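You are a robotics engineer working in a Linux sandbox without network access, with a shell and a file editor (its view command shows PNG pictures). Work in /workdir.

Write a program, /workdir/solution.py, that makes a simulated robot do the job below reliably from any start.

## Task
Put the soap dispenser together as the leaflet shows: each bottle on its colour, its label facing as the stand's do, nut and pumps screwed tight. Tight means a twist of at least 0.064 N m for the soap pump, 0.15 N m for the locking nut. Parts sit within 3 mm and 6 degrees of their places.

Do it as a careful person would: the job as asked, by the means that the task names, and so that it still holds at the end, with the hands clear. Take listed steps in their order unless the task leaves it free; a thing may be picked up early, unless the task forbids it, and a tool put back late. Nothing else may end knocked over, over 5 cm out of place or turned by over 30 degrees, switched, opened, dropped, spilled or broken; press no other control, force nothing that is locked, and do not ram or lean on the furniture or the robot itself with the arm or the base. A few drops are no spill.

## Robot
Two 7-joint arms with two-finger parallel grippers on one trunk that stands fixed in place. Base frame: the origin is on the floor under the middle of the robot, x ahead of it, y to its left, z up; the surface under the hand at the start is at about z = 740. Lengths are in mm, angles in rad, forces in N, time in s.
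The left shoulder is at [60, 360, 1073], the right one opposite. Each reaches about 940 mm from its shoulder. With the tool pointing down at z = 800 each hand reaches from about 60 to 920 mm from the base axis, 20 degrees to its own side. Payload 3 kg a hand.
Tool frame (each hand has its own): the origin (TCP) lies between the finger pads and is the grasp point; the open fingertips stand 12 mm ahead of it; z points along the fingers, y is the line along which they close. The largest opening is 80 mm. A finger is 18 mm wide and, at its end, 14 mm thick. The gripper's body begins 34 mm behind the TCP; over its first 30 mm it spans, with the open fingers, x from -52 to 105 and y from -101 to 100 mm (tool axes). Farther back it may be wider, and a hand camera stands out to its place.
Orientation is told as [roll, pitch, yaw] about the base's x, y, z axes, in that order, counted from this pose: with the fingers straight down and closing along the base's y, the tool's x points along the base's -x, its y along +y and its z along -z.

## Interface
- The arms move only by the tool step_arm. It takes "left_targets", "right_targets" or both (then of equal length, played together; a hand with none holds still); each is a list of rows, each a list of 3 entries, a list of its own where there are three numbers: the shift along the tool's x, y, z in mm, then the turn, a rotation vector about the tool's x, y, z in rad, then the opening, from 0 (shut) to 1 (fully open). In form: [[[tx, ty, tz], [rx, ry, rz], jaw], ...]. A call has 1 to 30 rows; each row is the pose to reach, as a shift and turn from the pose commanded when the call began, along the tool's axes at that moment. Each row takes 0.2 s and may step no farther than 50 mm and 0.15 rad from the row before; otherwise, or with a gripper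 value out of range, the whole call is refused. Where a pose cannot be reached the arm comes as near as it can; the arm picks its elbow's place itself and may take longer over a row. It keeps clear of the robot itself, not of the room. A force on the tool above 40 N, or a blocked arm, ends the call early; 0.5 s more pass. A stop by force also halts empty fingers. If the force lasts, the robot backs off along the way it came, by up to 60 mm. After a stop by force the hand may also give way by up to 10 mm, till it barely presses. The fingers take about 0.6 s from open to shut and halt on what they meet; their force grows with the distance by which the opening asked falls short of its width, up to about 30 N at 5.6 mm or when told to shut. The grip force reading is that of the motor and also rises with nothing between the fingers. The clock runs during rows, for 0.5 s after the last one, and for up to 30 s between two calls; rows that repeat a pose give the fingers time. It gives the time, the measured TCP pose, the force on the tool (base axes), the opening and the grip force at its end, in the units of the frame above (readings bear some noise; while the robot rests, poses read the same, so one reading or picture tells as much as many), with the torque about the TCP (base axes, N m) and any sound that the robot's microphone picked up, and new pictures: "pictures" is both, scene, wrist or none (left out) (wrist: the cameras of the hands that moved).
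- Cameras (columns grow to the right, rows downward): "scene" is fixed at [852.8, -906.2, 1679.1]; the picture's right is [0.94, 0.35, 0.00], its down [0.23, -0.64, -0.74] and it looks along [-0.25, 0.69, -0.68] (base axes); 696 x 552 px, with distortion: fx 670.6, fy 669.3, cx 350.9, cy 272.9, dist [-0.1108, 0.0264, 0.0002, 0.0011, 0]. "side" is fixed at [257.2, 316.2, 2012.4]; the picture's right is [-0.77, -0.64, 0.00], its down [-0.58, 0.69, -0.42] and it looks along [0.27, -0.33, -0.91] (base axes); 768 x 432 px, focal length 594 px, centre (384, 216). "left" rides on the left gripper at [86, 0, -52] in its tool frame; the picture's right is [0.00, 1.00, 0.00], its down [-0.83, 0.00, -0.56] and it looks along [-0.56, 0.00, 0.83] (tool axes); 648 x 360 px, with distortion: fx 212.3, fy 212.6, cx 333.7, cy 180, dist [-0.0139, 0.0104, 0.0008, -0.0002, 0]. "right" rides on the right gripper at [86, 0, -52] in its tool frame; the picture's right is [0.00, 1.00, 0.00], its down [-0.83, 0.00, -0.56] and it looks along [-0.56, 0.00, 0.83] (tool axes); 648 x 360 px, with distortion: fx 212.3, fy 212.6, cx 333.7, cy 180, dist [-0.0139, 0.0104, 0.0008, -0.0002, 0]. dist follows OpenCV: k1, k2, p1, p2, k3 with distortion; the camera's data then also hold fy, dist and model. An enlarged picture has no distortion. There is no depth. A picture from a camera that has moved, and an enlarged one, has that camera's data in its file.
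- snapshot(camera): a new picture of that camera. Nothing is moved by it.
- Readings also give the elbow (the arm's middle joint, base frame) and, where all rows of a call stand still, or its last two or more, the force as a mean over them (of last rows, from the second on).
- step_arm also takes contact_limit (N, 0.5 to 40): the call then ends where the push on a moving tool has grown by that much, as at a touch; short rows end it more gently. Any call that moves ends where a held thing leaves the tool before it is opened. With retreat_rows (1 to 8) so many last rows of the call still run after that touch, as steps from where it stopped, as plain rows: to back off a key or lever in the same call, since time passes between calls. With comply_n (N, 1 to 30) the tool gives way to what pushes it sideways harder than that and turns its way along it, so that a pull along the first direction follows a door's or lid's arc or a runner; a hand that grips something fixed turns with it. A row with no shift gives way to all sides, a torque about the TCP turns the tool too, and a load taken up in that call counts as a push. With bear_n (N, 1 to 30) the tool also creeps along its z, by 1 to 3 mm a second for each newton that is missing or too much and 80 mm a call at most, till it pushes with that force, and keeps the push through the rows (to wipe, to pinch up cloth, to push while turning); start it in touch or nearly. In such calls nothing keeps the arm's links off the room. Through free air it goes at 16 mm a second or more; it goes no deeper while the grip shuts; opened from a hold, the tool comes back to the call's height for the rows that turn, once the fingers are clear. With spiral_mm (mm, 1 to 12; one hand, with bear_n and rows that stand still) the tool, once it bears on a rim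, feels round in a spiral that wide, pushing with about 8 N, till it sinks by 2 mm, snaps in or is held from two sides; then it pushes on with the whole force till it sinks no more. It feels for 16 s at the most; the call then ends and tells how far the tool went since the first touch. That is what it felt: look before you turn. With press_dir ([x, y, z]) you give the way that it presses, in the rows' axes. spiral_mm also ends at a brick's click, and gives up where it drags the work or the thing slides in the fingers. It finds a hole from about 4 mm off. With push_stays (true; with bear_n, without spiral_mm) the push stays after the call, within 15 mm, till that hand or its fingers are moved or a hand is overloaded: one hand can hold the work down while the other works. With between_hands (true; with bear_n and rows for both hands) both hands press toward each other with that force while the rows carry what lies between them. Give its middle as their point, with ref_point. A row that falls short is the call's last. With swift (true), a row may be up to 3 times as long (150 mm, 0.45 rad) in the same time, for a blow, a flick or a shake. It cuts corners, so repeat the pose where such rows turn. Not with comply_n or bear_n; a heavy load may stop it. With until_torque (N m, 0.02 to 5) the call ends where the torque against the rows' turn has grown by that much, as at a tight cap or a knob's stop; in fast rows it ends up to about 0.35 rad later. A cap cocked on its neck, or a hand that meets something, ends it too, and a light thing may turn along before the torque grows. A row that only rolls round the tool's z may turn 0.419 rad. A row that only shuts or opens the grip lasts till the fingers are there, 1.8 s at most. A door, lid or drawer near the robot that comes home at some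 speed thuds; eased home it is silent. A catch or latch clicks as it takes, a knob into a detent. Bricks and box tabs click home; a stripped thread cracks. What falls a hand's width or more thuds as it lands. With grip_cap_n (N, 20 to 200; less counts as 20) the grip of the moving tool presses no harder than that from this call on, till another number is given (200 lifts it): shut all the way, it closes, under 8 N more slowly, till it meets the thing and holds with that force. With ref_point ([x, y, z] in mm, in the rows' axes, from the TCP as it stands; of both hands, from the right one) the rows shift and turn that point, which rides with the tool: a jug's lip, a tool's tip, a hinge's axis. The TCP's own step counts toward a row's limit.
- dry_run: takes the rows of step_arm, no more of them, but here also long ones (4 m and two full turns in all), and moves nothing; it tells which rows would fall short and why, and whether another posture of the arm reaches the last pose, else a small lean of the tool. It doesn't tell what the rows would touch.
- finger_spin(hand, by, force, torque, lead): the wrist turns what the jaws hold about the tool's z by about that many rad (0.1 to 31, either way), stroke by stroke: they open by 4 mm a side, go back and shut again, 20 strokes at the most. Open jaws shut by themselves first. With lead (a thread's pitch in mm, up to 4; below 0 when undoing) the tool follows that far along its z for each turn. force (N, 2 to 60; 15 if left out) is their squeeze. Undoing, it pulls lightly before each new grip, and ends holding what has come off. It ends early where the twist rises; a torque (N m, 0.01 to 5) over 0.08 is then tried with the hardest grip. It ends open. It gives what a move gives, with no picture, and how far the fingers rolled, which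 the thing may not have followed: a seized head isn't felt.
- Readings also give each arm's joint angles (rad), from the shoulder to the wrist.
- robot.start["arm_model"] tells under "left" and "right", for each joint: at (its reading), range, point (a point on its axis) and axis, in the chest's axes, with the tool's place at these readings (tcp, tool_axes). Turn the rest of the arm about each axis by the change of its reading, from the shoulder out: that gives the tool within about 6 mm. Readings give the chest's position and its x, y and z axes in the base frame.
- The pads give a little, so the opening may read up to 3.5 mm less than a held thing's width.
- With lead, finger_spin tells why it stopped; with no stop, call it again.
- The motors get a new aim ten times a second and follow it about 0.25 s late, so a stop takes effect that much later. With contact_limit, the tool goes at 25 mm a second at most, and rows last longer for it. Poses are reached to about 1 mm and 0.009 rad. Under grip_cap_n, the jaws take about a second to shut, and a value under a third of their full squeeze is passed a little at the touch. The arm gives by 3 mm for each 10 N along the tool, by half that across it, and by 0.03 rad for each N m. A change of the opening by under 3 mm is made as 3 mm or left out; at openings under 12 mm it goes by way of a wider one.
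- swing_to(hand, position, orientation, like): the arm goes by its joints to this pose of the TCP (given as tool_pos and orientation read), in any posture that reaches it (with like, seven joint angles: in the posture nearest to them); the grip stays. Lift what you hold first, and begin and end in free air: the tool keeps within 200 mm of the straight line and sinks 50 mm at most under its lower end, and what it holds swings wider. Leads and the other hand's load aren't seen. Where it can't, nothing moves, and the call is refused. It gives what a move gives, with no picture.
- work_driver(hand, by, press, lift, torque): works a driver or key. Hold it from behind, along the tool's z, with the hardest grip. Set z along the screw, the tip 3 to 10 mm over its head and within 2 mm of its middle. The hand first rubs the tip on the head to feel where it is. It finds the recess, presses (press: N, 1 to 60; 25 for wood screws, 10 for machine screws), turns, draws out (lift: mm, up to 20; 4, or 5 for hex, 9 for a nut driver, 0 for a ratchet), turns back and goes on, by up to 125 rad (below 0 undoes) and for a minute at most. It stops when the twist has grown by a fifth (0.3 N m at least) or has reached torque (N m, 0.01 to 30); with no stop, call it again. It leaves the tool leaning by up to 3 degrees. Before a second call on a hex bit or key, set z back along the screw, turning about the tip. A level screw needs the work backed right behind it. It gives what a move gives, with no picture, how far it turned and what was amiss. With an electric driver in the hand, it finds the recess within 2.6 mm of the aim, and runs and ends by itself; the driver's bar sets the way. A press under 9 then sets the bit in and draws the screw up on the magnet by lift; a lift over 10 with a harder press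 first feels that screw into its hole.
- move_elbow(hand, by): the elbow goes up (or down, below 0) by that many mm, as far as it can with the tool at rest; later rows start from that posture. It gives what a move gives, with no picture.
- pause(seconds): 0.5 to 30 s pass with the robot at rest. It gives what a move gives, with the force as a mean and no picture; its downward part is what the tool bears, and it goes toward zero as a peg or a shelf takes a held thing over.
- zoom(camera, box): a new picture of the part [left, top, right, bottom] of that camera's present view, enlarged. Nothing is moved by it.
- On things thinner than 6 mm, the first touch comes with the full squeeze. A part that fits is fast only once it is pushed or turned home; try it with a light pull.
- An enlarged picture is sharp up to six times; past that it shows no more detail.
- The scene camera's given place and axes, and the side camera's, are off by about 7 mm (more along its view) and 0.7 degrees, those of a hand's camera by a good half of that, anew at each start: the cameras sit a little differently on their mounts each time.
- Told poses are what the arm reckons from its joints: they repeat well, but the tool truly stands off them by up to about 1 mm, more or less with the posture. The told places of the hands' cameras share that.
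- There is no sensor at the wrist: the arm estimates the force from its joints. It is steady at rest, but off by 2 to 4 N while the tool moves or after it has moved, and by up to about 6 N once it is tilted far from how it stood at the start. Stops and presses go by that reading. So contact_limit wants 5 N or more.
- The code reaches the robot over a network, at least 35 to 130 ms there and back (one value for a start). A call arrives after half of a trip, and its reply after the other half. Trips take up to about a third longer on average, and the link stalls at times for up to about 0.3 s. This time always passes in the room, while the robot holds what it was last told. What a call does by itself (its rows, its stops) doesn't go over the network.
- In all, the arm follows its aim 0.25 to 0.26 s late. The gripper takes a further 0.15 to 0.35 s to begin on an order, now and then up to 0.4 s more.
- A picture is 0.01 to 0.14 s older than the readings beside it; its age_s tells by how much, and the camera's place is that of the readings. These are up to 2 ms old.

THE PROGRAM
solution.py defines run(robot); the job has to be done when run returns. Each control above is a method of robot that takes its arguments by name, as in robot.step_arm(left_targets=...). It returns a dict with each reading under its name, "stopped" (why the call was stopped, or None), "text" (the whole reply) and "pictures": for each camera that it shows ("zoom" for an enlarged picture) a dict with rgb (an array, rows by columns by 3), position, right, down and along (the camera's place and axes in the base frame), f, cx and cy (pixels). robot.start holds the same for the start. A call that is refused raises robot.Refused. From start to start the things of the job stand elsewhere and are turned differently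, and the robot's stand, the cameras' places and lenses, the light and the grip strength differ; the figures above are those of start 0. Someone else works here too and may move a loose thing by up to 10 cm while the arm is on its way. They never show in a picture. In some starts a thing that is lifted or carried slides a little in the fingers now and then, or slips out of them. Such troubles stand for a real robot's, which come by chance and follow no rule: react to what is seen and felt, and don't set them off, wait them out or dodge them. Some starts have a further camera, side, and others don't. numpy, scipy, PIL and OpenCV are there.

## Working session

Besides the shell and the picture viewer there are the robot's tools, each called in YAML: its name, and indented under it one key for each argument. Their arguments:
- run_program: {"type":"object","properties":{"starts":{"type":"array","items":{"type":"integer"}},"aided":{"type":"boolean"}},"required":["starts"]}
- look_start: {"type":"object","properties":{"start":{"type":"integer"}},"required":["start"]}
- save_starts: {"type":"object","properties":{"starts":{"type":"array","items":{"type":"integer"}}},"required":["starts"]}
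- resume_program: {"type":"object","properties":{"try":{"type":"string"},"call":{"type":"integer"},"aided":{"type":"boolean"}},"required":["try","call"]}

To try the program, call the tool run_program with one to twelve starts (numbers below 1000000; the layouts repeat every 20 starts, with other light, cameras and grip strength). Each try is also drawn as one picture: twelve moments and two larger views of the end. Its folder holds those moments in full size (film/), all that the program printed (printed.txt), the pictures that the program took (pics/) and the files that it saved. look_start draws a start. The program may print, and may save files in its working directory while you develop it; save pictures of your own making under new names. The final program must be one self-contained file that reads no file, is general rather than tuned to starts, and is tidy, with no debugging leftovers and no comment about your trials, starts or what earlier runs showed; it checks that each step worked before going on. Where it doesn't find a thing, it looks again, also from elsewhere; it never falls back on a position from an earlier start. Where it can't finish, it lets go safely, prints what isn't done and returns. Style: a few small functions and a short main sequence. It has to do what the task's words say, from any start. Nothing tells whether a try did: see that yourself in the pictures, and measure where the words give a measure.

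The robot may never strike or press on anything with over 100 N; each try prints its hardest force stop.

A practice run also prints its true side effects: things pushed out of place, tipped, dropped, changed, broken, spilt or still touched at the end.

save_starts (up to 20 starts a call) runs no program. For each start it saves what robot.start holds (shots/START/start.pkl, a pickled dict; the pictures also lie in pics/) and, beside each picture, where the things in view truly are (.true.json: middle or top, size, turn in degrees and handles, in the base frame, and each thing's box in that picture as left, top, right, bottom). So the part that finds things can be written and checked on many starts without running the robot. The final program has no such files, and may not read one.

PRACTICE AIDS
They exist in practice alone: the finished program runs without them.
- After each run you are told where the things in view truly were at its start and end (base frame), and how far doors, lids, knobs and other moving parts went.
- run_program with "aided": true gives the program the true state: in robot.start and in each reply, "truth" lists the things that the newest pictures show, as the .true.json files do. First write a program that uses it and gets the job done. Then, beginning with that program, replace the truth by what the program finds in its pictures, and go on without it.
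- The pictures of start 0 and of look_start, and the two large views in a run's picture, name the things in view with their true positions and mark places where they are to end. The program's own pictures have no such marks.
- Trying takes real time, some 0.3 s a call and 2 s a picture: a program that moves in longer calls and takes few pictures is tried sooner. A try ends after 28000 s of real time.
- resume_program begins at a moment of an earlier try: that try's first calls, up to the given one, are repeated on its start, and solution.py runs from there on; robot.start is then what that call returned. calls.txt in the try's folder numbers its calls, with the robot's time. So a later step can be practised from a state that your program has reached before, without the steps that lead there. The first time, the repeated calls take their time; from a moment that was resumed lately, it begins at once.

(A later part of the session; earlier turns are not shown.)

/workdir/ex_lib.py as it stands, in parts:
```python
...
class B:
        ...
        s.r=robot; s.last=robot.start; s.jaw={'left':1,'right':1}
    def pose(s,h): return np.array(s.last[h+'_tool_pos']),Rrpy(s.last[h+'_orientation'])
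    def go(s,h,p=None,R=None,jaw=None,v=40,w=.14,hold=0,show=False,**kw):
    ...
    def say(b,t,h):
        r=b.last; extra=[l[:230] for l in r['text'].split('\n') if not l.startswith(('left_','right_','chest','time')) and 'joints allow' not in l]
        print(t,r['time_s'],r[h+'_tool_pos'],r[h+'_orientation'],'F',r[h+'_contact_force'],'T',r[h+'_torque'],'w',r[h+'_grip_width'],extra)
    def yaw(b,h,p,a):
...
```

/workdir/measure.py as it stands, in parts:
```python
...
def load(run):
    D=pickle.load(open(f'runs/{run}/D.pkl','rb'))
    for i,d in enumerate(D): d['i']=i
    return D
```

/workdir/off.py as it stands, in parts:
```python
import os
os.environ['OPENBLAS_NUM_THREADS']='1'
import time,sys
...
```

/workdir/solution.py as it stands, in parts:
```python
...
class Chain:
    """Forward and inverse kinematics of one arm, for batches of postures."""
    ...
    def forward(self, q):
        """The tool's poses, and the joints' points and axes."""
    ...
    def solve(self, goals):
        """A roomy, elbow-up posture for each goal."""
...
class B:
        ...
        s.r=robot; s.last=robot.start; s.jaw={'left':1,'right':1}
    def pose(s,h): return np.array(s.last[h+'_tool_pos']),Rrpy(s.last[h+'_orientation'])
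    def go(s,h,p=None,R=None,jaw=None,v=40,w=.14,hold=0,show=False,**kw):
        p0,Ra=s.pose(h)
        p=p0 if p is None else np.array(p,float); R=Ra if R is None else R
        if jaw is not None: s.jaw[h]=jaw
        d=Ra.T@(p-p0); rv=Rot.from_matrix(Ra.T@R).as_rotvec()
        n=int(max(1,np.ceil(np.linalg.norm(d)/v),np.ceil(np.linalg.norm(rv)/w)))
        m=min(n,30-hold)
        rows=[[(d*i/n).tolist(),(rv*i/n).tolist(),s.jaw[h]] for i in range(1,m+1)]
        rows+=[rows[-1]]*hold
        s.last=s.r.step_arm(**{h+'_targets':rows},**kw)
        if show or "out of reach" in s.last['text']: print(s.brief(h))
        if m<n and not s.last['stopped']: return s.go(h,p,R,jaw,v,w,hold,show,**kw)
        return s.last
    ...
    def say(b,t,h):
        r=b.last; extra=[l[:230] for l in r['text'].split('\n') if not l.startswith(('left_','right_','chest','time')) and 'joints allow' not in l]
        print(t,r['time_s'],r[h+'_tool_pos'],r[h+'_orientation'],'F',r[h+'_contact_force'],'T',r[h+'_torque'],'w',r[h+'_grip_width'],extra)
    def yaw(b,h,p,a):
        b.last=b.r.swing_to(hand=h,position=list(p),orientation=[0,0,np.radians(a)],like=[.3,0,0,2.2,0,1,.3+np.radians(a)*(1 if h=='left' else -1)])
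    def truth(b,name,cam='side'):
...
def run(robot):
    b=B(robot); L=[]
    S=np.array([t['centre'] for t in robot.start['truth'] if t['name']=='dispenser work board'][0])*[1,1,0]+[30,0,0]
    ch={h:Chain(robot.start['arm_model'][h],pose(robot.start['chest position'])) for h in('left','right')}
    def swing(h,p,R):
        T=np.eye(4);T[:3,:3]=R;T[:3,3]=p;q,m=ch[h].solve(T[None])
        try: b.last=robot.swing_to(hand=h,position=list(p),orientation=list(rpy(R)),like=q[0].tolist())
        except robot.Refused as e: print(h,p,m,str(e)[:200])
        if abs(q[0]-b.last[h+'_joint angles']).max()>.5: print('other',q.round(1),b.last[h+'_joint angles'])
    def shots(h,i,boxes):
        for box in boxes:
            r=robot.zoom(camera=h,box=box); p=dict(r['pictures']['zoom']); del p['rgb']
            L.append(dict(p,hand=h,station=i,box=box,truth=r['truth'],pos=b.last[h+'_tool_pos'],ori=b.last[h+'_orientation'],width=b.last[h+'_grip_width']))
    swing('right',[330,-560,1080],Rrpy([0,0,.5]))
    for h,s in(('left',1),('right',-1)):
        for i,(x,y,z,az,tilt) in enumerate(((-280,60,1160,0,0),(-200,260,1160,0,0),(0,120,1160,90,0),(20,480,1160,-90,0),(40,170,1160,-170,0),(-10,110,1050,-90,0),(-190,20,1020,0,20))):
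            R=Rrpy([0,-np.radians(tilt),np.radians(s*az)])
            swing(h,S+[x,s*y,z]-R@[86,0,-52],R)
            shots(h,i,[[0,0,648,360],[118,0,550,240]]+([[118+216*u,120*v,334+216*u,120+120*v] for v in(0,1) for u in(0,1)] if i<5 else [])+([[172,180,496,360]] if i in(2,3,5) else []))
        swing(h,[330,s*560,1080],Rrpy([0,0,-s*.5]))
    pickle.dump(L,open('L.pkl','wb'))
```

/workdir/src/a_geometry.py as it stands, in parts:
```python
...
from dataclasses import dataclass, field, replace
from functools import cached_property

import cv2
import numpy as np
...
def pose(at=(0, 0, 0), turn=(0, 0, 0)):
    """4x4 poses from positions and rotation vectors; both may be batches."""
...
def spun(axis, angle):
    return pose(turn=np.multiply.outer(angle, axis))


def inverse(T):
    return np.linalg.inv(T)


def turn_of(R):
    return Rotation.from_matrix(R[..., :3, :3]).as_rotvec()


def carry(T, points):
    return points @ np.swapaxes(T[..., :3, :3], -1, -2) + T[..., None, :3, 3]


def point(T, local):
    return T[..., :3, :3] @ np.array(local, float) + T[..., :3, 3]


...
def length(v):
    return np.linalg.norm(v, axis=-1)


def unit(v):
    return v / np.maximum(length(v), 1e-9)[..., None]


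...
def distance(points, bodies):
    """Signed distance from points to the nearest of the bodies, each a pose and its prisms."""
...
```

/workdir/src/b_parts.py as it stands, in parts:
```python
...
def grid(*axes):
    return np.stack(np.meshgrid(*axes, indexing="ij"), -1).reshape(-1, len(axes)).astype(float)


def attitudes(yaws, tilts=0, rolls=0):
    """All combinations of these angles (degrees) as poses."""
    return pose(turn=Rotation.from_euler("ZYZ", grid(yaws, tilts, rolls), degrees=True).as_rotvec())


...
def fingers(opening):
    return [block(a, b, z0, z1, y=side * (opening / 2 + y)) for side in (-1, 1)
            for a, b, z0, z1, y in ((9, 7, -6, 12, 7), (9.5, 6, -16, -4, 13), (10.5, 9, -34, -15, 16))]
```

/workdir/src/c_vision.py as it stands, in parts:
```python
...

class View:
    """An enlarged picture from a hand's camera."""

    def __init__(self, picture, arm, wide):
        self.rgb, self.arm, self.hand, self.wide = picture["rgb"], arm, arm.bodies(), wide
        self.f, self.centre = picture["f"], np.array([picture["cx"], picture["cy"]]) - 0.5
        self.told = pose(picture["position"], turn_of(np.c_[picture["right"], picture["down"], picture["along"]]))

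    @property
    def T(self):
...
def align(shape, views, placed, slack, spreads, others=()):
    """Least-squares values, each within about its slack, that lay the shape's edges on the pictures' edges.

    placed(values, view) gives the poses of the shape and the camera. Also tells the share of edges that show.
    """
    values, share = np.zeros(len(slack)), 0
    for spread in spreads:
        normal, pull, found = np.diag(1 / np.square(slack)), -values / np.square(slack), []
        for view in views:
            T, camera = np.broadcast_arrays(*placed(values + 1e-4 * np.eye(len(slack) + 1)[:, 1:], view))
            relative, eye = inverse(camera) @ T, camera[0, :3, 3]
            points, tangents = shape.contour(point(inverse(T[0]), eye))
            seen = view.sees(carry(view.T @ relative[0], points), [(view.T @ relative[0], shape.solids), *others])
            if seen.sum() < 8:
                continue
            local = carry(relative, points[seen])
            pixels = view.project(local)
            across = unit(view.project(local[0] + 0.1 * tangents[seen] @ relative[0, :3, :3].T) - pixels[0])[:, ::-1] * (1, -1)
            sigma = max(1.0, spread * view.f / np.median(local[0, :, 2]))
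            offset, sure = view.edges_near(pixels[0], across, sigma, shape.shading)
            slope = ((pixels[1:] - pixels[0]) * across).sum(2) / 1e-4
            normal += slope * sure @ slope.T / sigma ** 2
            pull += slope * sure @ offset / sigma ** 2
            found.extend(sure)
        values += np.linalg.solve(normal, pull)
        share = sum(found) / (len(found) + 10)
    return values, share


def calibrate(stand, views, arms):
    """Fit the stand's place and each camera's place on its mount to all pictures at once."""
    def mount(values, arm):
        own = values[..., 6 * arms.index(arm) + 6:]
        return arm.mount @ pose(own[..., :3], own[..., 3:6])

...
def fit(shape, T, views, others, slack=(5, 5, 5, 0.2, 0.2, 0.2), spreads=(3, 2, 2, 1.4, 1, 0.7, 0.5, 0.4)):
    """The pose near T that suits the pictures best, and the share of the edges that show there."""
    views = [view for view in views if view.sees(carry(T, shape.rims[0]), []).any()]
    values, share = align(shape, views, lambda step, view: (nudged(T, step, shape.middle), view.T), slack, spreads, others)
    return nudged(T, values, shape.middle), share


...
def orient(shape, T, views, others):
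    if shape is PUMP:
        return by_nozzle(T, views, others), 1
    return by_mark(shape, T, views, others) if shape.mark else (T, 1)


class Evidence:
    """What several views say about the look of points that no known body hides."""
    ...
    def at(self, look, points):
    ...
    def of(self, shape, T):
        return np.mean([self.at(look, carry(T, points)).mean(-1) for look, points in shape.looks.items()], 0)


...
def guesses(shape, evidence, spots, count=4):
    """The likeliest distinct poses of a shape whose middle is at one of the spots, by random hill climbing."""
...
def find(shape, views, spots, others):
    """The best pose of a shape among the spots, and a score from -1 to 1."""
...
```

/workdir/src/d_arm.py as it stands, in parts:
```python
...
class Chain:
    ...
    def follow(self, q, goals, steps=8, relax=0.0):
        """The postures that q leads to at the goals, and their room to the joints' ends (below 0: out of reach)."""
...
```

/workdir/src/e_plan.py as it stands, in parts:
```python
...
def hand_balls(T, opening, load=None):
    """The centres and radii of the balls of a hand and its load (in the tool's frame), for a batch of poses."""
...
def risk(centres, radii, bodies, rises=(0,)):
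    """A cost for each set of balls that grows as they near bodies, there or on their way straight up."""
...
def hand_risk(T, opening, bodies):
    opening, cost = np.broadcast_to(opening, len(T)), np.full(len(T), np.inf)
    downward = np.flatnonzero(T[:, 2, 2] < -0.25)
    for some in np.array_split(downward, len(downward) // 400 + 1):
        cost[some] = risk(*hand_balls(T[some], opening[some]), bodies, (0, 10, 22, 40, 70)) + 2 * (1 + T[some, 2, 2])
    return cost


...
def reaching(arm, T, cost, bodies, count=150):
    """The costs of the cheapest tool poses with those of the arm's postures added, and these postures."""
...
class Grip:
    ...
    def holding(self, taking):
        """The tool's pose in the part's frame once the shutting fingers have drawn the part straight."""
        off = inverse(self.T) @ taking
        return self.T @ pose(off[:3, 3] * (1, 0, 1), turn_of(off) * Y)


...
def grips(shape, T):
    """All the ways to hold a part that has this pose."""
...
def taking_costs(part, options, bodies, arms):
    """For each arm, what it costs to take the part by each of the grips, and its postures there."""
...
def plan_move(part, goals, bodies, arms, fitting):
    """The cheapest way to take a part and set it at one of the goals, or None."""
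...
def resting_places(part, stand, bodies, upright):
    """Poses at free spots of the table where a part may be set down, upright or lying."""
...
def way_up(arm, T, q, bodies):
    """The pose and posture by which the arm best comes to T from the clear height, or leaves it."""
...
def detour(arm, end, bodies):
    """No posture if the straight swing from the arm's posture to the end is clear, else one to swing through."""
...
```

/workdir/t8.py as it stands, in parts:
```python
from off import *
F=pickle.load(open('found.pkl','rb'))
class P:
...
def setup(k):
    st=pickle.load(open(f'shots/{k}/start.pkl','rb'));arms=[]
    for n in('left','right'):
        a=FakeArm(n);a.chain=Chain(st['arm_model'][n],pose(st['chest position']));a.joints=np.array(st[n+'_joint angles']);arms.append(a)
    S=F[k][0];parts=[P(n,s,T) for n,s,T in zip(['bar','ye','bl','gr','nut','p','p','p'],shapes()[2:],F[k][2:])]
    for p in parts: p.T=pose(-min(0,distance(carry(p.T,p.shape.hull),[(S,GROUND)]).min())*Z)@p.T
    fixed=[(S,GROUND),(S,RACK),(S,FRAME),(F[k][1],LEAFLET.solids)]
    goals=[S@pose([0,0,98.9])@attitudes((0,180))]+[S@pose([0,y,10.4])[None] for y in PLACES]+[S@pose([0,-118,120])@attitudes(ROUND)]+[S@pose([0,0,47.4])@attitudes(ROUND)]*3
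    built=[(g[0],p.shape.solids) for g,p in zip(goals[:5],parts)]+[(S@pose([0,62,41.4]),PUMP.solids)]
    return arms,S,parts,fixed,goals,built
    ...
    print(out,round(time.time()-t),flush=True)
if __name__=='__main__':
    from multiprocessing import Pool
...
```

```bash
cd /workdir && cat > src/f_robot.py <<'E'


# ---------------------------------------------------------------- an arm

DOWN = spun(Y, np.pi)


class Mishap(Exception):
    """A step didn't go as it should."""


class Arm:
    def __init__(self, robot, readings, name):
        self.robot, self.readings, self.name, self.side = robot, readings, name, 1 if name == "left" else -1
        chest = pose(readings["chest position"], turn_of(np.transpose(readings["chest axes"])))
        self.chain, self.lens = Chain(readings["arm_model"][name], chest), readings["pictures"][name]
        self.camera = inverse(self.T) @ told_pose(self.lens)
        self.mount = pose()     # how the camera truly stands off its told place
        self.opening = 80       # as last asked for
        self.load = None        # what it holds: the pose in the tool's frame, and the prisms
        self.park = pose((330, 560 * self.side, 1080), -0.5 * self.side * Z) @ DOWN

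    def read(self, name):
        return np.array(self.readings[f"{self.name}_{name}"], float)

    @property
    def T(self):
        return pose(self.read("tool_pos"), Rotation.from_euler("xyz", self.read("orientation")).as_rotvec()) @ DOWN

    @property
    def joints(self):
        return self.read("joint angles")

    @property
    def width(self):
        return float(self.read("grip_width"))

    def bodies(self):
        return [(self.T, HAND + fingers(self.width))]

    def balls(self, T):
        return hand_balls(T, self.width, self.load)

    def call(self, control, **arguments):
        try:
            reply = getattr(self.robot, control)(**arguments)
        except self.robot.Refused as refusal:
            raise Mishap(f"the {self.name} arm refused: {refusal}") from refusal
        self.readings.update(reply)
        return reply

    def step(self, rows, **options):
        """Play rows of shift, turn and opening; tells why they stopped early, if they did."""
        rows = [[np.float64(shift).tolist(), np.float64(turn).tolist(), min(float(opening) / 80, 1)] for shift, turn, opening in rows]
        return self.call("step_arm", **{f"{self.name}_targets": rows}, **options)["stopped"]

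    def glide(self, T, stride, **options):
        """Go straight toward T by that many mm a row; tells why it stopped early, if it did."""
        way = inverse(self.T) @ T
        shift, turn = way[:3, 3], turn_of(way)
        count = min(int(max(length(shift) / stride, length(turn) / 0.12)) + 1, 30)
        return self.step([(shift * i / count, turn * i / count, self.opening) for i in range(1, count + 1)], **options)

    def move(self, T, stride=30):
        if stopped := self.glide(T, stride):
            raise Mishap(stopped)

    def settle(self, T):
        for _ in range(3):
            off = inverse(self.T) @ T
            if length(off[:3, 3]) < 0.4 and length(turn_of(off)) < 0.004:
                return
            self.move(T, 10)
        if length(self.T[:3, 3] - T[:3, 3]) > 2:
            raise Mishap(f"the {self.name} arm falls short")

    def swing(self, T, q):
        orientation = Rotation.from_matrix((T @ DOWN)[:3, :3]).as_euler("xyz")
        reply = self.call("swing_to", hand=self.name, position=T[:3, 3].tolist(), orientation=orientation.tolist(), like=q.tolist())
        if reply["stopped"]:
            raise Mishap(reply["stopped"])

    def set_jaws(self, opening, **options):
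        self.opening = opening
        self.step([(0 * Z, 0 * Z, opening)], **options)

    def rolling(self, angle, pitch=0, stride=0.41):
        """Rows that roll the tool about its axis and follow a thread."""
        angles = np.linspace(0, angle, int(abs(angle) / stride) + 2)[1:]
        return [(a * pitch / (2 * np.pi) * Z, a * Z, self.opening) for a in angles]

    def wind(self, angle, pitch, rewind):
        """Turn what the jaws hold stroke by stroke, clockwise above 0; tells whether a rising torque ended it."""
        sense, left = np.sign(angle), abs(angle)
        while left > 0.01:
            stroke = 2.4 + sense * (self.joints[6] - (self.chain.low[6] + self.chain.high[6]) / 2)
            if stroke < min(left, 0.8):
                wide, back = self.width + 11, self.rolling(-sense * rewind)
                if stopped := self.step([(0 * Z, 0 * Z, wide), *((shift, turn, wide) for shift, turn, _ in back), back[-1]]):
                    raise Mishap(stopped)
                stroke = rewind
            if self.step(self.rolling(sense * min(stroke, left), pitch), until_torque=0.2):
                return True
            left -= stroke
        return False

    def picture(self, low, high, wide=False):
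        size = self.lens["rgb"].shape[1::-1]
        box = np.r_[np.clip(low, 0, np.subtract(size, 30)), np.clip(high, 30, size)].astype(int).tolist()
        return View(self.call("zoom", camera=self.name, box=box)["pictures"]["zoom"], self, wide)

    def overview(self, tiled=False):
        """A wide view of what lies under the hand and, if asked, closer views of its quarters."""
        corner, quarter = np.array([self.lens["cx"] - 216, 0]), np.array([216, 120])
        tiles = corner + quarter * grid((0, 1), (0, 1))[:4 * tiled]
        return [self.picture(corner, corner + 2 * quarter, True), *(self.picture(tile, tile + quarter) for tile in tiles)]

    def look(self, points, margin=12):
        """A view that just takes in the points."""
        local = carry(inverse(self.T @ self.camera @ self.mount), points)
        pixels = self.lens["f"] * local[:, :2] / local[:, 2:].clip(10) + (self.lens["cx"], self.lens["cy"])
        border = max(margin * self.lens["f"] / np.median(local[:, 2]), 20)
        return self.picture(pixels.min(0) - border, pixels.max(0) + border)
E
cat > src/g_bench.py <<'E'


# ---------------------------------------------------------------- the bench

BOARD = TABLE + 10.6
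STATIONS = ((-280, 60, 410, 0), (-200, 260, 410, 0), (20, 480, 410, -1.57), (40, 170, 410, -2.97), (-10, 110, 300, -1.57))
NEAR = pose(45 * Z)


@dataclass(eq=False)
class Part:
    name: str
    shape: Shape
    heights: tuple          # over the board, at which its middle is looked for
    T: np.ndarray = None    # as last seen
    lost: bool = True
    failures: list = field(default_factory=list)    # the tool's poses in grips that failed

    @property
    def body(self):
        return self.T, self.shape.solids

    @property
    def middle(self):
        return point(self.T, self.shape.middle)

    @property
    def hull(self):
        return carry(self.T, self.shape.hull)


class Bench:
    """What is known of the things on the table, and how the arms get about between them."""

    def __init__(self, robot):
        readings = dict(robot.start)
        self.arms = [Arm(robot, readings, name) for name in ("left", "right")]
        self.stand = pose((680, 0, BOARD))      # the middle of the work area, till the stand is found
        self.leaflet, self.bar = Part("leaflet", LEAFLET, (2,)), Part("locking bar", BAR, (15,))
        self.bottles = [Part(f"{colour} bottle", shape, (10, 21, 39, 50)) for colour, shape in BOTTLES.items()]
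        self.nut = Part("locking nut", NUT, (-2, 7, 16))
        self.pumps = [Part("pump", PUMP, range(7, 100, 9)) for _ in PLACES]
        self.things = [self.leaflet, self.bar, *self.bottles, self.nut, *self.pumps]
        self.loose = self.things[1:]

    def bodies(self, *but):
        return [(self.stand, prisms) for prisms in (GROUND, RACK, FRAME)] + [
            thing.body for thing in self.things if not thing.lost and thing not in but]

    def travel(self, arm, T, q, *but):
        """Swing the arm to a pose in free air, with the other arm out of the way."""
        other = self.arms[arm is self.arms[0]]
        if T is not arm.park:
            self.park(other)
        for via in detour(arm, q, self.bodies(*but) + other.bodies()):
            arm.swing(arm.chain.forward(via[None])[0][0], via)
        arm.swing(T, q)

    def park(self, arm):
        if length(arm.T[:3, 3] - arm.park[:3, 3]) > 20:
            self.travel(arm, arm.park, arm.chain.solve(arm.park[None])[0][0])

    def hover(self, arm, T, q, *but):
        self.travel(arm, *way_up(arm, T, q, self.bodies(*but)), *but)

    def rise(self, arm, height, *but):
        arm.move(pose(height * Z) @ arm.T, 15)
        arm.move(way_up(arm, arm.T, arm.joints, self.bodies(*but))[0])

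    def visit(self, arm, eyes, yaws):
        """Bring the camera, with the tool pointing down, to the first of these places that it can; tells if it did."""
        tools = pose(eyes, np.multiply.outer(yaws, Z)) @ DOWN @ pose(-arm.camera[:3, 3])
        cost, q = reaching(arm, tools, hand_risk(tools, arm.width, self.bodies()), self.bodies())
        for i in np.flatnonzero(cost < 6)[:1]:
            self.travel(arm, tools[i], q[i])
            return True
        return False

    def survey(self, tiled=True):
        """Yield views of the table from all round."""
        for arm in self.arms:
            for x, y, z, yaw in STATIONS:
                if self.visit(arm, carry(self.stand, grid((x, x - 50, x - 100), y * arm.side, z)), yaw * arm.side):
                    yield from arm.overview(tiled and z > 400)

    def look_round(self, centre):
        arm, views = self.arms[int(centre[1] < 0)], []
        for yaw in arm.side * np.array([0.8, -0.45, -1.7, -2.95, -4.2]):
            eyes = centre * (1, 1, 0) + carry(spun(Z, yaw), grid((-200, -140, -80, -30), 0, BOARD + 370))
            if self.visit(arm, eyes, yaw):
                views += [*arm.overview(), arm.look(centre[None], 130)]
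        return views

    def find_stand(self):
        for view in self.survey(tiled=False):
            evidence = Evidence([view], [])
            T = guesses(STAND, evidence, grid(np.arange(400, 950, 4), np.arange(-400, 400, 4), BOARD + 11), 2)[0]
            if evidence.of(STAND, T) > 0.2:
                self.stand = T
                return
        raise Mishap("the stand isn't to be seen")

    def spot(self, thing, views, reach=np.inf):
        """Look for a thing in the views, within reach of where it was; tells whether it is there."""
        step = {LEAFLET: 12, BAR: 4, NUT: 7}.get(thing.shape, 9)
        spots = carry(self.stand, grid(np.arange(120 if thing is self.leaflet else -430, 300, step), np.arange(-600, 600, step), thing.heights))
        if thing.T is not None:
            spots = spots[length((spots - thing.middle)[:, :2]) < reach]
        T, score = find(thing.shape, views, spots, self.bodies(thing))
        if score > 0.08:
            thing.T, thing.lost = self.grounded(thing.shape, T), False
        return not thing.lost

    def grounded(self, shape, T):
        return pose(-min(0, distance(carry(T, shape.hull), [(self.stand, GROUND)]).min()) * Z) @ T

    def turn_right(self, thing, views):
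        """Settle which way round a thing stands; tells how sure that is."""
        thing.T, sure = orient(thing.shape, thing.T, views, self.bodies(thing))
        return sure

    def take_stock(self):
        """Find everything; tells the places along the stand in the order of the bottles."""
        self.find_stand()
        views = list(self.survey())
        self.stand, share = calibrate(self.stand, [view for view in views if view.wide], self.arms)
        if share < 0.4:
            raise Mishap("the stand isn't seen clearly")
        for thing in self.things:
            self.spot(thing, views)
        for thing in [thing for thing in self.loose if not thing.lost and self.turn_right(thing, views) < 0.4]:
            self.search(thing)
        evidence, paint = Evidence(views, []), grid((0, 6, 11), (-8, 0, 8), 11)
        return max(permutations(PLACES), key=lambda places: sum(
            evidence.at(colour, carry(self.stand, paint + y * Y)).sum() for colour, y in zip(HUES, places)))

    def search(self, thing):
        """Look for a thing round where it was last seen, then all over the table."""
        thing.lost = True
        if thing.T is None or not self.spot(thing, views := self.look_round(thing.middle), 160):
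            if not self.spot(thing, views := list(self.survey())):
                raise Mishap(f"the {thing.name} isn't to be seen")
        self.turn_right(thing, views)

    def refit(self, part, views):
        """Correct a part's pose by close views; it is lost unless it is about where it was."""
        slack = (3, 3, 1.5, 0.02, 0.02, 0.05) if part.shape.flat else (3, 3, 1.5, 0.06, 0.06, 0.1)
        T, share = fit(part.shape, part.T, views, self.bodies(part), slack)
        part.lost = share < 0.3
        if part.lost:
            raise Mishap(f"the {part.name} isn't where it was")
        part.T = self.grounded(part.shape, T)
E
cat > src/h_work.py <<'E'


# ---------------------------------------------------------------- handling

@dataclass
class Thread:
    pitch: float
    rewind: float       # how far the hand goes back between strokes
    height: float       # of the tool on the part
    width: float
    tight: float        # N m, with a margin for the noise of the reading


THREADS = {NUT: Thread(1, 1.5 * np.pi, 15.5, 24, 0.22), PUMP: Thread(3, np.pi, 90, 30, 0.15)}
TRAVEL = 6      # how far a nut or a pump goes down its thread


def close_in(bench, arm, part, tool_at, q):
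    """Bring the open hand round a part, looking at it on the way; tool_at gives the tool's pose for the part's."""
    bench.hover(arm, NEAR @ tool_at(part.T), q)
    views = [arm.look(part.hull)]
    bench.refit(part, views)
    arm.move(NEAR @ tool_at(part.T), 10)
    views.append(arm.look(part.hull))
    bench.refit(part, views)
    tool = tool_at(part.T)
    if hand_risk(tool[None], arm.opening, bench.bodies(part))[0] > BLOCKED + 40:
        raise Mishap(f"there is no room to take the {part.name} this way")
    arm.settle(NEAR @ tool)
    arm.glide(tool, 5, contact_limit=8)
    if length(arm.T[:3, 3] - tool[:3, 3]) > 3:
        raise Mishap(f"the hand met something on its way to the {part.name}")
    return views


def take(bench, part, arm, grip, q):
    arm.set_jaws(grip.opening, grip_cap_n=200)
    close_in(bench, arm, part, lambda T: T @ grip.taking, q)
    held = inverse(grip.holding(inverse(part.T) @ arm.T))
    arm.set_jaws(0)
    if arm.width < 0.8 or abs(arm.width - grip.width) > (4.5 if grip.firm else 12):
        raise Mishap(f"the fingers didn't get hold of the {part.name}")
    arm.load = held, part.shape.solids
    bench.rise(arm, 95 if part.shape is PUMP and part.T[2, 2] > 0.7 else 45, part)


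def check_load(bench, part, arm, *others):
    """See how the part sits in the fingers now; the view also takes in the other points."""
    tool, held = arm.T, arm.load[0]
    part.T = tool @ held
    view = arm.look(np.vstack([part.hull, *others]))
    step, share = align(part.shape, [view], lambda step, view: (tool @ pose(step[..., :3], step[..., 3:]) @ held, view.T),
                        (1.5, 0.5, 1.5, 0.01, 0.08, 0.01), (4, 3, 2, 2, 1.4, 1, 0.7, 0.5, 0.4))
    if arm.width < 0.8 or share < 0.15:
        raise Mishap(f"the {part.name} has slipped")
    arm.load = pose(step[:3], step[3:]) @ held, part.shape.solids
    part.T = tool @ arm.load[0]
    return view


def put(bench, part, arm, goal, q, fitting):
    """Set the held part down at the goal, let go and look at it."""
    above = pose(105 * Z) if fitting and part.shape is PUMP else NEAR
    bench.hover(arm, above @ goal @ inverse(arm.load[0]), q, part)
    check_load(bench, part, arm)
    arm.settle(above @ goal @ inverse(arm.load[0]))
    if fitting:
        view = check_load(bench, part, arm, carry(goal, part.shape.hull))
        stand, _ = fit(STAND, bench.stand, [view], bench.bodies()[3:], (0.5, 0.5, 0.1, 1e-4, 1e-4, 1e-3), (1.4, 1, 0.7, 0.5, 0.4))
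        arm.settle(above @ goal @ inverse(arm.load[0]))
    tool = goal @ inverse(arm.load[0])
    arm.glide(pose((-2.5 if fitting else -7) * Z) @ tool, 3.5, contact_limit=7)
    if fitting and arm.T[2, 3] > tool[2, 3] + 2:
        arm.step([(0 * Z, 0 * Z, 0)] * 3, bear_n=8, spiral_mm=4, press_dir=(-arm.T[2, :3]).tolist())
        if arm.T[2, 3] > tool[2, 3] + 2.5:
            raise Mishap(f"the {part.name} doesn't go in")
    part.T, arm.load = arm.T @ arm.load[0], None
    arm.set_jaws(arm.width + 9)
    withdraw(bench, part, arm)


def withdraw(bench, part, arm):
    """Take the open hand away from a part, looking at it on the way."""
    arm.move(arm.T @ pose(-30 * Z), 10)
    arm.move(pose(20 * Z) @ arm.T)
    views = [arm.look(part.hull)]
    bench.rise(arm, 0)
    views.append(arm.look(part.hull))
    bench.refit(part, views)
    T, sure = orient(part.shape, part.T, views, bench.bodies(part))
    if sure > 0.6:
        part.T = T


def recover(bench, part, arm, origin, q):
    """After a mishap, put back what the hand still holds and leave it empty in free air."""
    if arm.load and arm.width > 0.8:
        try:
            bench.rise(arm, max(0, CLEAR - 20 - part.hull[:, 2].min()), part)
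            put(bench, part, arm, origin, q, False)
            return
        except Mishap:
            if arm.load:
                arm.glide(pose(-200 * Z) @ arm.T, 7, contact_limit=7)
    if arm.load:
        part.T, part.lost, arm.load = arm.T @ arm.load[0], True, None
    arm.set_jaws(max(arm.opening, arm.width + 9 * (arm.opening == 0)))
    bench.rise(arm, np.clip(CLEAR - arm.T[2, 3], 0, 45))


def shift(bench, part, goals, fitting):
    """Move a part to the handiest of the goals; tells whether there was a way to."""
    move = plan_move(part, goals, bench.bodies(part), bench.arms, fitting)
    if move:
        origin = part.T
        try:
            take(bench, part, move.arm, move.grip, move.postures[0])
            origin = part.T
            put(bench, part, move.arm, move.goal, move.postures[1], fitting)
        except Mishap:
            part.failures.append(origin @ move.grip.taking)
            recover(bench, part, move.arm, origin, move.postures[0])
            raise
    return bool(move)


def set_out(bench, part):
    """Move a part to an open place or, if the hand can't get at it, one of the loose parts near it."""
    for thing in sorted(bench.loose, key=lambda thing: length(thing.middle - part.middle)):
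        for upright in (False,) if thing.shape is PUMP else (True, False):
            if length(thing.middle - part.middle) < 220 and shift(
                    bench, thing, resting_places(thing, bench.stand, bench.bodies(thing), upright), False):
                return
    bench.search(part)


def persist(bench, step, what, tries=8):
    """Repeat a step till it tells that it is done, looking for whatever gets lost on the way."""
    trouble = "it takes too many moves"
    for _ in range(tries):
        try:
            for thing in bench.things:
                if thing.lost:
                    bench.search(thing)
            if step():
                return
        except Mishap as mishap:
            trouble = mishap
    raise Mishap(f"{what}: {trouble}")


def sits_at(part, goals, play=0.0):
    """Whether a part is at one of the goals, or at most by the play below it."""
    ends = np.array([part.shape.middle]) if len(goals) > 2 else part.shape.hull
    off = carry(part.T, ends) - carry(goals, ends)
    off[..., 2] -= off[..., 2].clip(-play, 0)
    return not part.lost and part.T[2, 2] > 0.99 and length(off).mean(1).min() < 3.5


def bring(bench, part, goals):
    """Make one move that brings a part nearer to its seat; tells whether it is there."""
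    play = TRAVEL * (part.shape in THREADS)
    if not sits_at(part, goals, play) and not shift(bench, part, goals, True):
        set_out(bench, part)
    return sits_at(part, goals, play)


def screw(bench, part, seat):
    """Screw down a nut or a pump that rests on its thread; tells whether it is tight and at its seat."""
    thread = THREADS[part.shape]
    holds = pose(thread.height * Z) @ attitudes((0, 180) if part.shape is PUMP else ROUND[::2], 180)

    def upright(T):
        return pose(point(T, part.shape.middle), np.arctan2(T[1, 0], T[0, 0]) * Z) @ pose(np.negative(part.shape.middle))

    options = []
    for arm in bench.arms:
        cost, q = reaching(arm, upright(part.T) @ holds, np.zeros(len(holds)), bench.bodies())
        options += [(cost[i] - 0.5 * q[i, 6], arm, holds[i], q[i]) for i in range(len(holds))]
    _, arm, hold, q = min(options, key=lambda option: option[0])
    arm.set_jaws(thread.width + 16, grip_cap_n=20)
    try:
        bench.turn_right(part, close_in(bench, arm, part, lambda T: upright(T) @ hold, q))
        idle, tight = arm.read("torque")[2], False
        arm.set_jaws(0)
        if part.shape is PUMP and part.T[2, 3] > seat[2, 3] + TRAVEL / 2:
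            arm.wind(-((turn_of(inverse(upright(part.T)) @ seat)[2] + 0.03) % (2 * np.pi)) + 0.03, 0, thread.rewind)
        for _ in range(6):
            left = arm.T[2, 3] - (seat[2, 3] + thread.height - 2)
            if not arm.wind(2 * np.pi * max(left, 1) / thread.pitch, thread.pitch * (left > 0), thread.rewind):
                break
            arm.step(arm.rolling(0.2, stride=0.07))
            if tight := arm.read("torque")[2] - idle > thread.tight:
                break
    except Mishap:
        recover(bench, part, arm, part.T, q)
        raise
    arm.set_jaws(thread.width + 16)
    withdraw(bench, part, arm)
    return tight and abs(part.T[2, 3] - seat[2, 3]) < 3


# ---------------------------------------------------------------- the job

def make_way(bench, part, seats):
    """Set a part out now if the parts that are fitted before it would bar the way to it; tells whether it is free."""
    earlier = list(seats)[:list(seats).index(part)]
    bodies = bench.bodies(part, *earlier) + [(seats[other], other.shape.solids) for other in earlier]
    move = plan_move(part, resting_places(part, bench.stand, bodies, part.T[2, 2] > 0.7 and part.shape is not PUMP), bodies, bench.arms, False)
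    if move and move.cost < 19:
        return True
    set_out(bench, part)
    return False


def install(bench, part, seat):
    """Take the next step in fitting a part; tells whether it is done."""
    if part.shape in THREADS:
        return bring(bench, part, seat @ pose(TRAVEL * Z) @ attitudes(ROUND)) and screw(bench, part, seat)
    return bring(bench, part, seat @ attitudes((0, 180) if part.shape is BAR else 0))


def run(robot):
    bench = Bench(robot)
    try:
        places = bench.take_stock()
        pumps = sorted(bench.pumps, key=lambda pump: 0 if pump.lost else next(
            taking_costs(pump, grips(PUMP, pump.T), bench.bodies(pump), bench.arms)).min())
        seats = {bottle: (0, y, 10.4) for bottle, y in zip(bench.bottles, places)}
        seats.update({bench.bar: (0, 0, 98.9), bench.nut: (0, -118, 114)})
        seats.update({pump: (0, y, 41.4) for pump, y in zip(pumps, PLACES)})
        seats = {part: bench.stand @ pose(seat) for part, seat in seats.items()}
        for part in list(seats)[1:]:
            persist(bench, lambda: make_way(bench, part, seats), f"getting at the {part.name}")
        for part, seat in seats.items():
            persist(bench, lambda: install(bench, part, seat), f"fitting the {part.name}")
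            bench.loose.remove(part)
        print("The dispenser is assembled.")
    except Mishap as mishap:
        print(f"Stopped, {mishap}. Not fitted: {', '.join(part.name for part in bench.loose)}.")
    for arm in bench.arms:
        bench.park(arm)
E
python3 - <<'E'
s=open('/workdir/src/c_vision.py').read()
s=s.replace('''class View:
''','''def told_pose(picture):
    return pose(picture["position"], turn_of(np.c_[picture["right"], picture["down"], picture["along"]]))


class View:
''').replace('''self.told = pose(picture["position"], turn_of(np.c_[picture["right"], picture["down"], picture["along"]]))''','self.told = told_pose(picture)')
open('/workdir/src/c_vision.py','w').write(s)
s=open('/workdir/src/a_geometry.py').read()
s=s.replace("from functools import cached_property\n","from functools import cached_property\nfrom itertools import permutations\n")
open('/workdir/src/a_geometry.py','w').write(s)
E
cat > debug.py <<'E'


# ================= development only
import time as _time, traceback as _tb, pickle as _pk, sys as _sys
np.set_printoptions(suppress=True, linewidth=250, precision=1)
_S = dict(t=0, n=0, truth=[], views=[], bench=None)
_F = open('log.txt', 'w')
def _log(*a): print(f"{_S['t']:.0f}", *a, file=_F, flush=True)
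def _d(A, B, mid=(0, 0, 0)): return f"d{point(B, mid) - point(A, mid)} r{np.degrees(turn_of(B @ inverse(A)))}"
def _p(T, mid=(0, 0, 0)): return f"{point(T, mid)} tilt{np.degrees(np.arccos(T[2, 2].clip(-1, 1))):.0f} yaw{np.degrees(np.arctan2(T[1, 0], T[0, 0])):.0f}"
def _tr(part):
    key = part.name.split()[0] if 'bottle' in part.name else part.name.split()[-1]
    c = [t for t in _S['truth'] if key in t['name']]
    if not c or part.T is None: return ''
    t = min(c, key=lambda t: length(part.middle - t['centre']))
    return f"TRUE {t['centre']} y{t['yaw']:.0f} t{t['tilt']:.0f}"
_call = Arm.call
def call(self, control, **k):
    try: r = _call(self, control, **k)
    except Mishap as e: _log('REFUSED', control, str(e)[:300]); raise
    _S['t'] = r.get('time_s', _S['t']); _S['n'] += 1
    if control == 'zoom': _S['truth'] = r.get('truth', [])
    else:
        extra = [l[:200] for l in r['text'].split('\n') if not l.startswith(('left_', 'right_', 'chest', 'time')) and 'joints allow' not in l]
        o = {a: b for a, b in k.items() if a in ('contact_limit', 'until_torque', 'spiral_mm')}
        _log(' .', _S['n'], self.name[0], control[:5], len(k.get(self.name + '_targets', [])), *o, self.T[:3, 3], 'F', self.read('contact_force'), 'Tz', self.read('torque')[2], 'w', self.width, 'j7 %.1f' % self.joints[6], *extra)
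    return r
Arm.call = call
_vi = View.__init__
def vi(self, picture, arm, wide):
    _vi(self, picture, arm, wide); self.n = len(_S['views'])
    _S['views'].append(dict({k: v for k, v in picture.items() if k != 'rgb'}, hand=arm.name, wide=wide, tool=arm.T, width=arm.width, truth=_S['truth'], call=_S['n'],
                            things=[(t.T, t.lost) for t in _S['bench'].things], load=arm.load and arm.load[0]))
View.__init__ = vi
_mi = Mishap.__init__
def mi(self, *a): _mi(self, *a); _log('MISHAP', *a)
Mishap.__init__ = mi
def _wrap(owner, name, after=None, before=None):
    f = owner[name] if isinstance(owner, dict) else getattr(owner, name)
    def g(*a, **k):
        b = before(*a) if before else None; t = _time.process_time()
        r = f(*a, **k); _S['cpu'] = _time.process_time() - t
        if after: after(r, b, *a)
        return r
    owner.__setitem__(name, g) if isinstance(owner, dict) else setattr(owner, name, g)
_G = globals()
_wrap(Bench, '__init__', lambda r, b, s, robot: _S.update(bench=s))
_wrap(_G, 'align', lambda r, b, *a: _S.update(share=round(float(r[1]), 2), step=r[0]))
_wrap(_G, 'find', lambda r, b, *a: _S.update(score=round(float(r[1]), 2)))
_wrap(_G, 'calibrate', lambda r, b, T, v, arms: _log('calibrate', _p(r[0]), _d(T, r[0]), round(r[1], 2), [a.mount[:3, 3] for a in arms], len(v)))
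_wrap(Bench, 'spot', lambda r, b, s, t, *a: _log('spot', t.name, r, _S['score'], t.T is not None and _p(t.T, t.shape.middle), 'cpu %.1f' % _S['cpu']))
_wrap(_G, 'orient', lambda r, b, sh, T, *a: _log('orient', _p(r[0], sh.middle), 'sure %.2f' % r[1]))
_wrap(Bench, 'search', None, lambda s, t: _log('SEARCH', t.name))
_wrap(_G, 'plan_move', lambda m, b, p, g, bo, ar, fit_: _log('plan', p.name, 'fit' if fit_ else 'stage', len(g), 'cpu %.1f' % _S['cpu'], m and f"{m.arm.name} w{m.grip.width:.0f} tilt{np.degrees(np.arccos(-(p.T @ m.grip.taking)[2, 2])):.0f}>{np.degrees(np.arccos(-(m.goal @ m.grip.T)[2, 2].clip(-1,1))):.0f} off{m.grip.off * (1, 1, 1, 57, 57, 57)} cost {m.cost:.1f} to {_p(m.goal, p.shape.middle)}"))
_rf = Bench.refit
def rf(s, p, v):
    T = p.T
    try: _rf(s, p, v)
    finally: _log('refit', _sys._getframe(1).f_code.co_name, p.name, 'v', [x.n for x in v], 'share', _S['share'], _p(p.T, p.shape.middle), _d(T, p.T, p.shape.middle), _tr(p))
Bench.refit = rf
_wrap(_G, 'check_load', lambda v, b, s, p, *a: _log('inhand', p.name, 'v', v.n, 'share', _S['share'], _S['step'] * (1, 1, 1, 57, 57, 57), _p(p.T, p.shape.middle), _tr(p)))
_wrap(_G, 'fit', lambda r, b, sh, T, *a: sh is STAND and _log('stand', _d(T, r[0]), 'share %.2f' % r[1]))
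_wrap(_G, 'screw', lambda r, b, s, p, seat: _log('screwed', p.name, r, _tr(p)))
_wrap(_G, 'install', lambda r, b, s, p, seat: (_log('INSTALL', p.name, r), _dump()))
def _dump():
    b = _S['bench']; _pk.dump(dict(views=_S['views'], stand=b.stand, mounts={a.name: a.mount for a in b.arms}), open('V.pkl', 'wb'))
_run = run
def run(robot):
    try: _run(robot)
    except Exception: _log(_tb.format_exc()); print(_tb.format_exc()[-500:])
    _dump(); print('t', _S['t'], 'calls', _S['n'], 'mishaps', open('log.txt').read().count('MISHAP'))
E
cat > build.sh <<'E'
#!/bin/bash
# build.sh [final]
cd /workdir; cat src/[a-h]_*.py > solution.py; [ "$1" = final ] || cat debug.py $1 >> solution.py; python3 -m py_compile solution.py && wc -l solution.py
E
chmod +x build.sh; ./build.sh
```

```text
1358 solution.py
```

```bash
cd /workdir && cat > mock.py <<'E'
"""kinematic mock: perfect perception, tests planning logic"""
import os
os.environ['OPENBLAS_NUM_THREADS']='1'
import time,sys,pickle,glob,traceback
for f in sorted(glob.glob('src/[a-h]_*.py')): exec(compile(open(f).read(),f,'exec'))
np.set_printoptions(suppress=True,linewidth=200,precision=1)
F=pickle.load(open('found.pkl','rb'));W={}
class Robot:
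    class Refused(Exception): pass
    def __init__(s,k):
        s.start=pickle.load(open(f'shots/{k}/start.pkl','rb'));s.t=0
        s.ch={n:Chain(s.start['arm_model'][n],pose(s.start['chest position'])) for n in('left','right')}
        s.q={n:np.array(s.start[n+'_joint angles']) for n in s.ch};s.w={n:80 for n in s.ch};s.tz=0
    def reply(s,stopped=None):
        r=dict(stopped=stopped,text='',time_s=s.t)
        for n in s.ch:
            T=s.ch[n].forward(s.q[n][None])[0][0]
            r.update({n+'_tool_pos':T[:3,3],n+'_orientation':Rotation.from_matrix((T@DOWN)[:3,:3]).as_euler('xyz'),n+'_joint angles':s.q[n],n+'_grip_width':s.w[n],n+'_torque':[0,0,s.tz],n+'_contact_force':[0,0,0]})
        return r
    def swing_to(s,hand,position,orientation,like):
        b=W['b'];a=b.arms[hand=='right']
        q,room=s.ch[hand].follow(np.array([like]),(pose(position,Rotation.from_euler('xyz',orientation).as_rotvec())@DOWN)[None],20)
        if room[0]<0: raise s.Refused('reach')
        T=s.ch[hand].forward(np.linspace(s.q[hand],q[0],30))[0];P=T[:,:3,3]
        r=risk(*a.balls(T),b.bodies(*[W.get('p')]*bool(a.load))+b.arms[hand=='left'].bodies()).max()
        u=unit(P[-1]-P[0]);dev=length(np.cross(P-P[0],u)).max();sink=min(P[0,2],P[-1,2])-P[:,2].min()
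        if r>20 or dev>200 or sink>50: W['o']+=f' SWING(r{r:.0f},d{dev:.0f},s{sink:.0f})'
        s.q[hand]=q[0];s.t+=3;return s.reply()
    def step_arm(s,left_targets=None,right_targets=None,**k):
        n='left' if left_targets else 'right';rows=left_targets or right_targets;T0=s.ch[n].forward(s.q[n][None])[0][0];s.t+=.7
        assert len(rows)<=30
        if 'contact_limit' in k and s.w[n] and rows[0][2]==0: rows=rows[:-1] or rows
        for sh,tu,j in rows:
            T=T0@pose(sh,tu);q,room=s.ch[n].follow(s.q[n][None],T[None],5);s.q[n]=q[0];s.t+=.2
            w=j*80 or W['w'];s.t+=1.*(w!=s.w[n]);s.w[n]=w
            if j: s.tz=0
            if 'until_torque' in k and T[2,3]<W['seat']: s.tz=.4;return s.reply('the torque grew')
        if room[0]<-.01: W['o']+=f' SHORT({-room[0]*300:.0f})'
        return s.reply()
    def zoom(s,camera,box):
        W['pics']+=1;return dict(s.reply(),pictures={'zoom':s.start['pictures'][camera]})
def stock(s):
    W['b']=s;L=W['L'];s.stand=L[0].copy();s.stand[2,3]=BOARD
    for t,T in zip(s.things,L[1:]): t.T=s.grounded(t.shape,T);t.lost=False
    list(s.survey());return PLACES
Bench.take_stock=stock
def align(shape,views,placed,slack,*a): return np.zeros(len(slack)),.6
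def fit(shape,T,*a): return T,.6
def orient(shape,T,*a): return T,1
def spot(s,t,*a): t.lost=False;W['o']+=' SEARCH';return True
Bench.spot=spot
_take,_screw,_withdraw=take,screw,withdraw
def take(b,p,arm,g,*a):
    W.update(w=g.width,p=p);W['o']+=f' {p.name.replace("locking ","")[:2]}:{arm.name[0]}{g.width:.0f}/{np.degrees(np.arccos(-(p.T@g.taking)[2,2].clip(-1,1))):.0f}'+'*'*int(g.off[0]!=0);return _take(b,p,arm,g,*a)
def screw(b,p,seat):
    W.update(w=THREADS[p.shape].width,seat=seat[2,3]+THREADS[p.shape].height,end=seat);W['o']+='|';return _screw(b,p,seat)
def withdraw(b,p,*a):
    p.T=W.pop('end') if 'end' in W else b.grounded(p.shape,p.T);return _withdraw(b,p,*a)
_mi=Mishap.__init__
def mi(s,*a): _mi(s,*a);W['o']+=f' MISHAP({a[0][:40]})'
Mishap.__init__=mi
def one(k):
    W.update(o=f'{k}',L=F[k%20],pics=0);r=Robot(k%20);t=time.time()
    if k>=20:
        rg=np.random.default_rng(k);W['L']=[pose([rg.choice([655,705,755])-F[k%20][0][0,3],rg.choice([-90,-40,10,60,110])-F[k%20][0][1,3],0])@T for T in F[k%20]];W['o']+=str(W['L'][0][:2,3])
    globals()['print']=lambda *a: W.update(o=W['o']+' '+a[0][:100]*('assembled' not in a[0]))
    try: run(r)
    except Exception: W['o']+=traceback.format_exc()[-700:]
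    sys.stdout.write(W['o']+f' sim{r.t:.0f} pics{W["pics"]} cpu{time.time()-t:.0f}\n');sys.stdout.flush()
if __name__=='__main__':
    from multiprocessing import Pool
    Pool(2).map(one,[int(a) for a in sys.argv[1:]] or range(20),1)
E
python3 mock.py 0 6
```

```text
6 ye:r42/0 bl:r42/15 bl:r42/0 gr:l42/0 ba:l52/0 nu:l24/36| SHORT(300) SHORT(160) SHORT(78) SHORT(160) SHORT(78) SHORT(160) SHORT(78) SHORT(59) pu:l30/16 SWING(r0,d185,s106) SWING(r0,d230,s0)| pu:r30/5| pu:r30/16| SWING(r0,d240,s185)  sim553 pics111 cpu17
0 ye:l42/0 bl:l42/35 bl:l42/0 gr:l42/0 ba:l52/0 nu:r24/3| SHORT(300) SHORT(160) SHORT(78) SHORT(160) SHORT(78) SHORT(160) SHORT(78) SHORT(60) pu:r30/4| SHORT(300) SHORT(162) pu:r41/30 pu:r30/45| SHORT(298) SHORT(164) pu:r41/30 pu:r30/45| SHORT(285) SHORT(166)  SWING(r0,d183,s77) sim535 pics121 cpu17
```

```bash
cd /workdir && cat > t12.py <<'E'
import mock
from mock import *
o=Robot.step_arm;n=[0]
def f(s,left_targets=None,right_targets=None,**k):
    h='left' if left_targets else 'right';q=s.q[h].copy();r=o(s,left_targets,right_targets,**k);rows=left_targets or right_targets
    if abs(rows[-1][1][2])>.5 and n[0]<5: n[0]+=1;sys.stdout.write(f'{h} {rows[-1]} {q} {s.q[h]}\n')
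    return r
Robot.step_arm=f;one(6)
E
python3 t12.py | cut -c1-200
```

```text
right [[0.0, 0.0, 0.6910399605997445], [0.0, 0.0, 4.341932127114275], 0.0] [ 0.5  0.5 -0.1  1.8  0.   0.8  1.2] [ 1.5  1.6 -1.6  1.7  1.5  1.6  2.1]
right [[0.0, 0.0, 0.8375274232302046], [0.0, 0.0, 5.26234], 0.0] [ 1.5  1.6 -1.6  1.7  1.5  1.6  2.1] [ 1.5  1.6 -1.6  1.7  1.6  1.6  1.1]
right [[0.0, 0.0, 0.6750277362778487], [0.0, 0.0, 4.2413243545196755], 0.0] [ 1.5  1.6 -1.6  1.7  1.6  1.6  1.1] [ 1.5  1.6 -1.6  1.7  1.6  1.6 -0.4]
right [[0.0, 0.0, 0.4396400655004662], [0.0, 0.0, 2.76234], 0.0] [ 1.5  1.6 -1.6  1.7  1.6  1.6 -0.4] [ 1.5  1.6 -1.6  1.7  1.6  1.6  2.1]
right [[0.0, 0.0, 0.8375274232302046], [0.0, 0.0, 5.26234], 0.0] [ 1.5  1.6 -1.6  1.7  1.6  1.6  2.1] [ 1.5  1.6 -1.6  1.7  1.6  1.6  1.1]
6 ye:r42/0 bl:r42/15 bl:r42/0 gr:l42/0 ba:l52/0 nu:l24/36| SHORT(300) SHORT(160) SHORT(78) SHORT(160) SHORT(78) SHORT(160) SHORT(78) SHORT(59) pu:l30/16 SWING(r0,d185,s106) SWING(r0,d230,s0)| pu:r30/5
```

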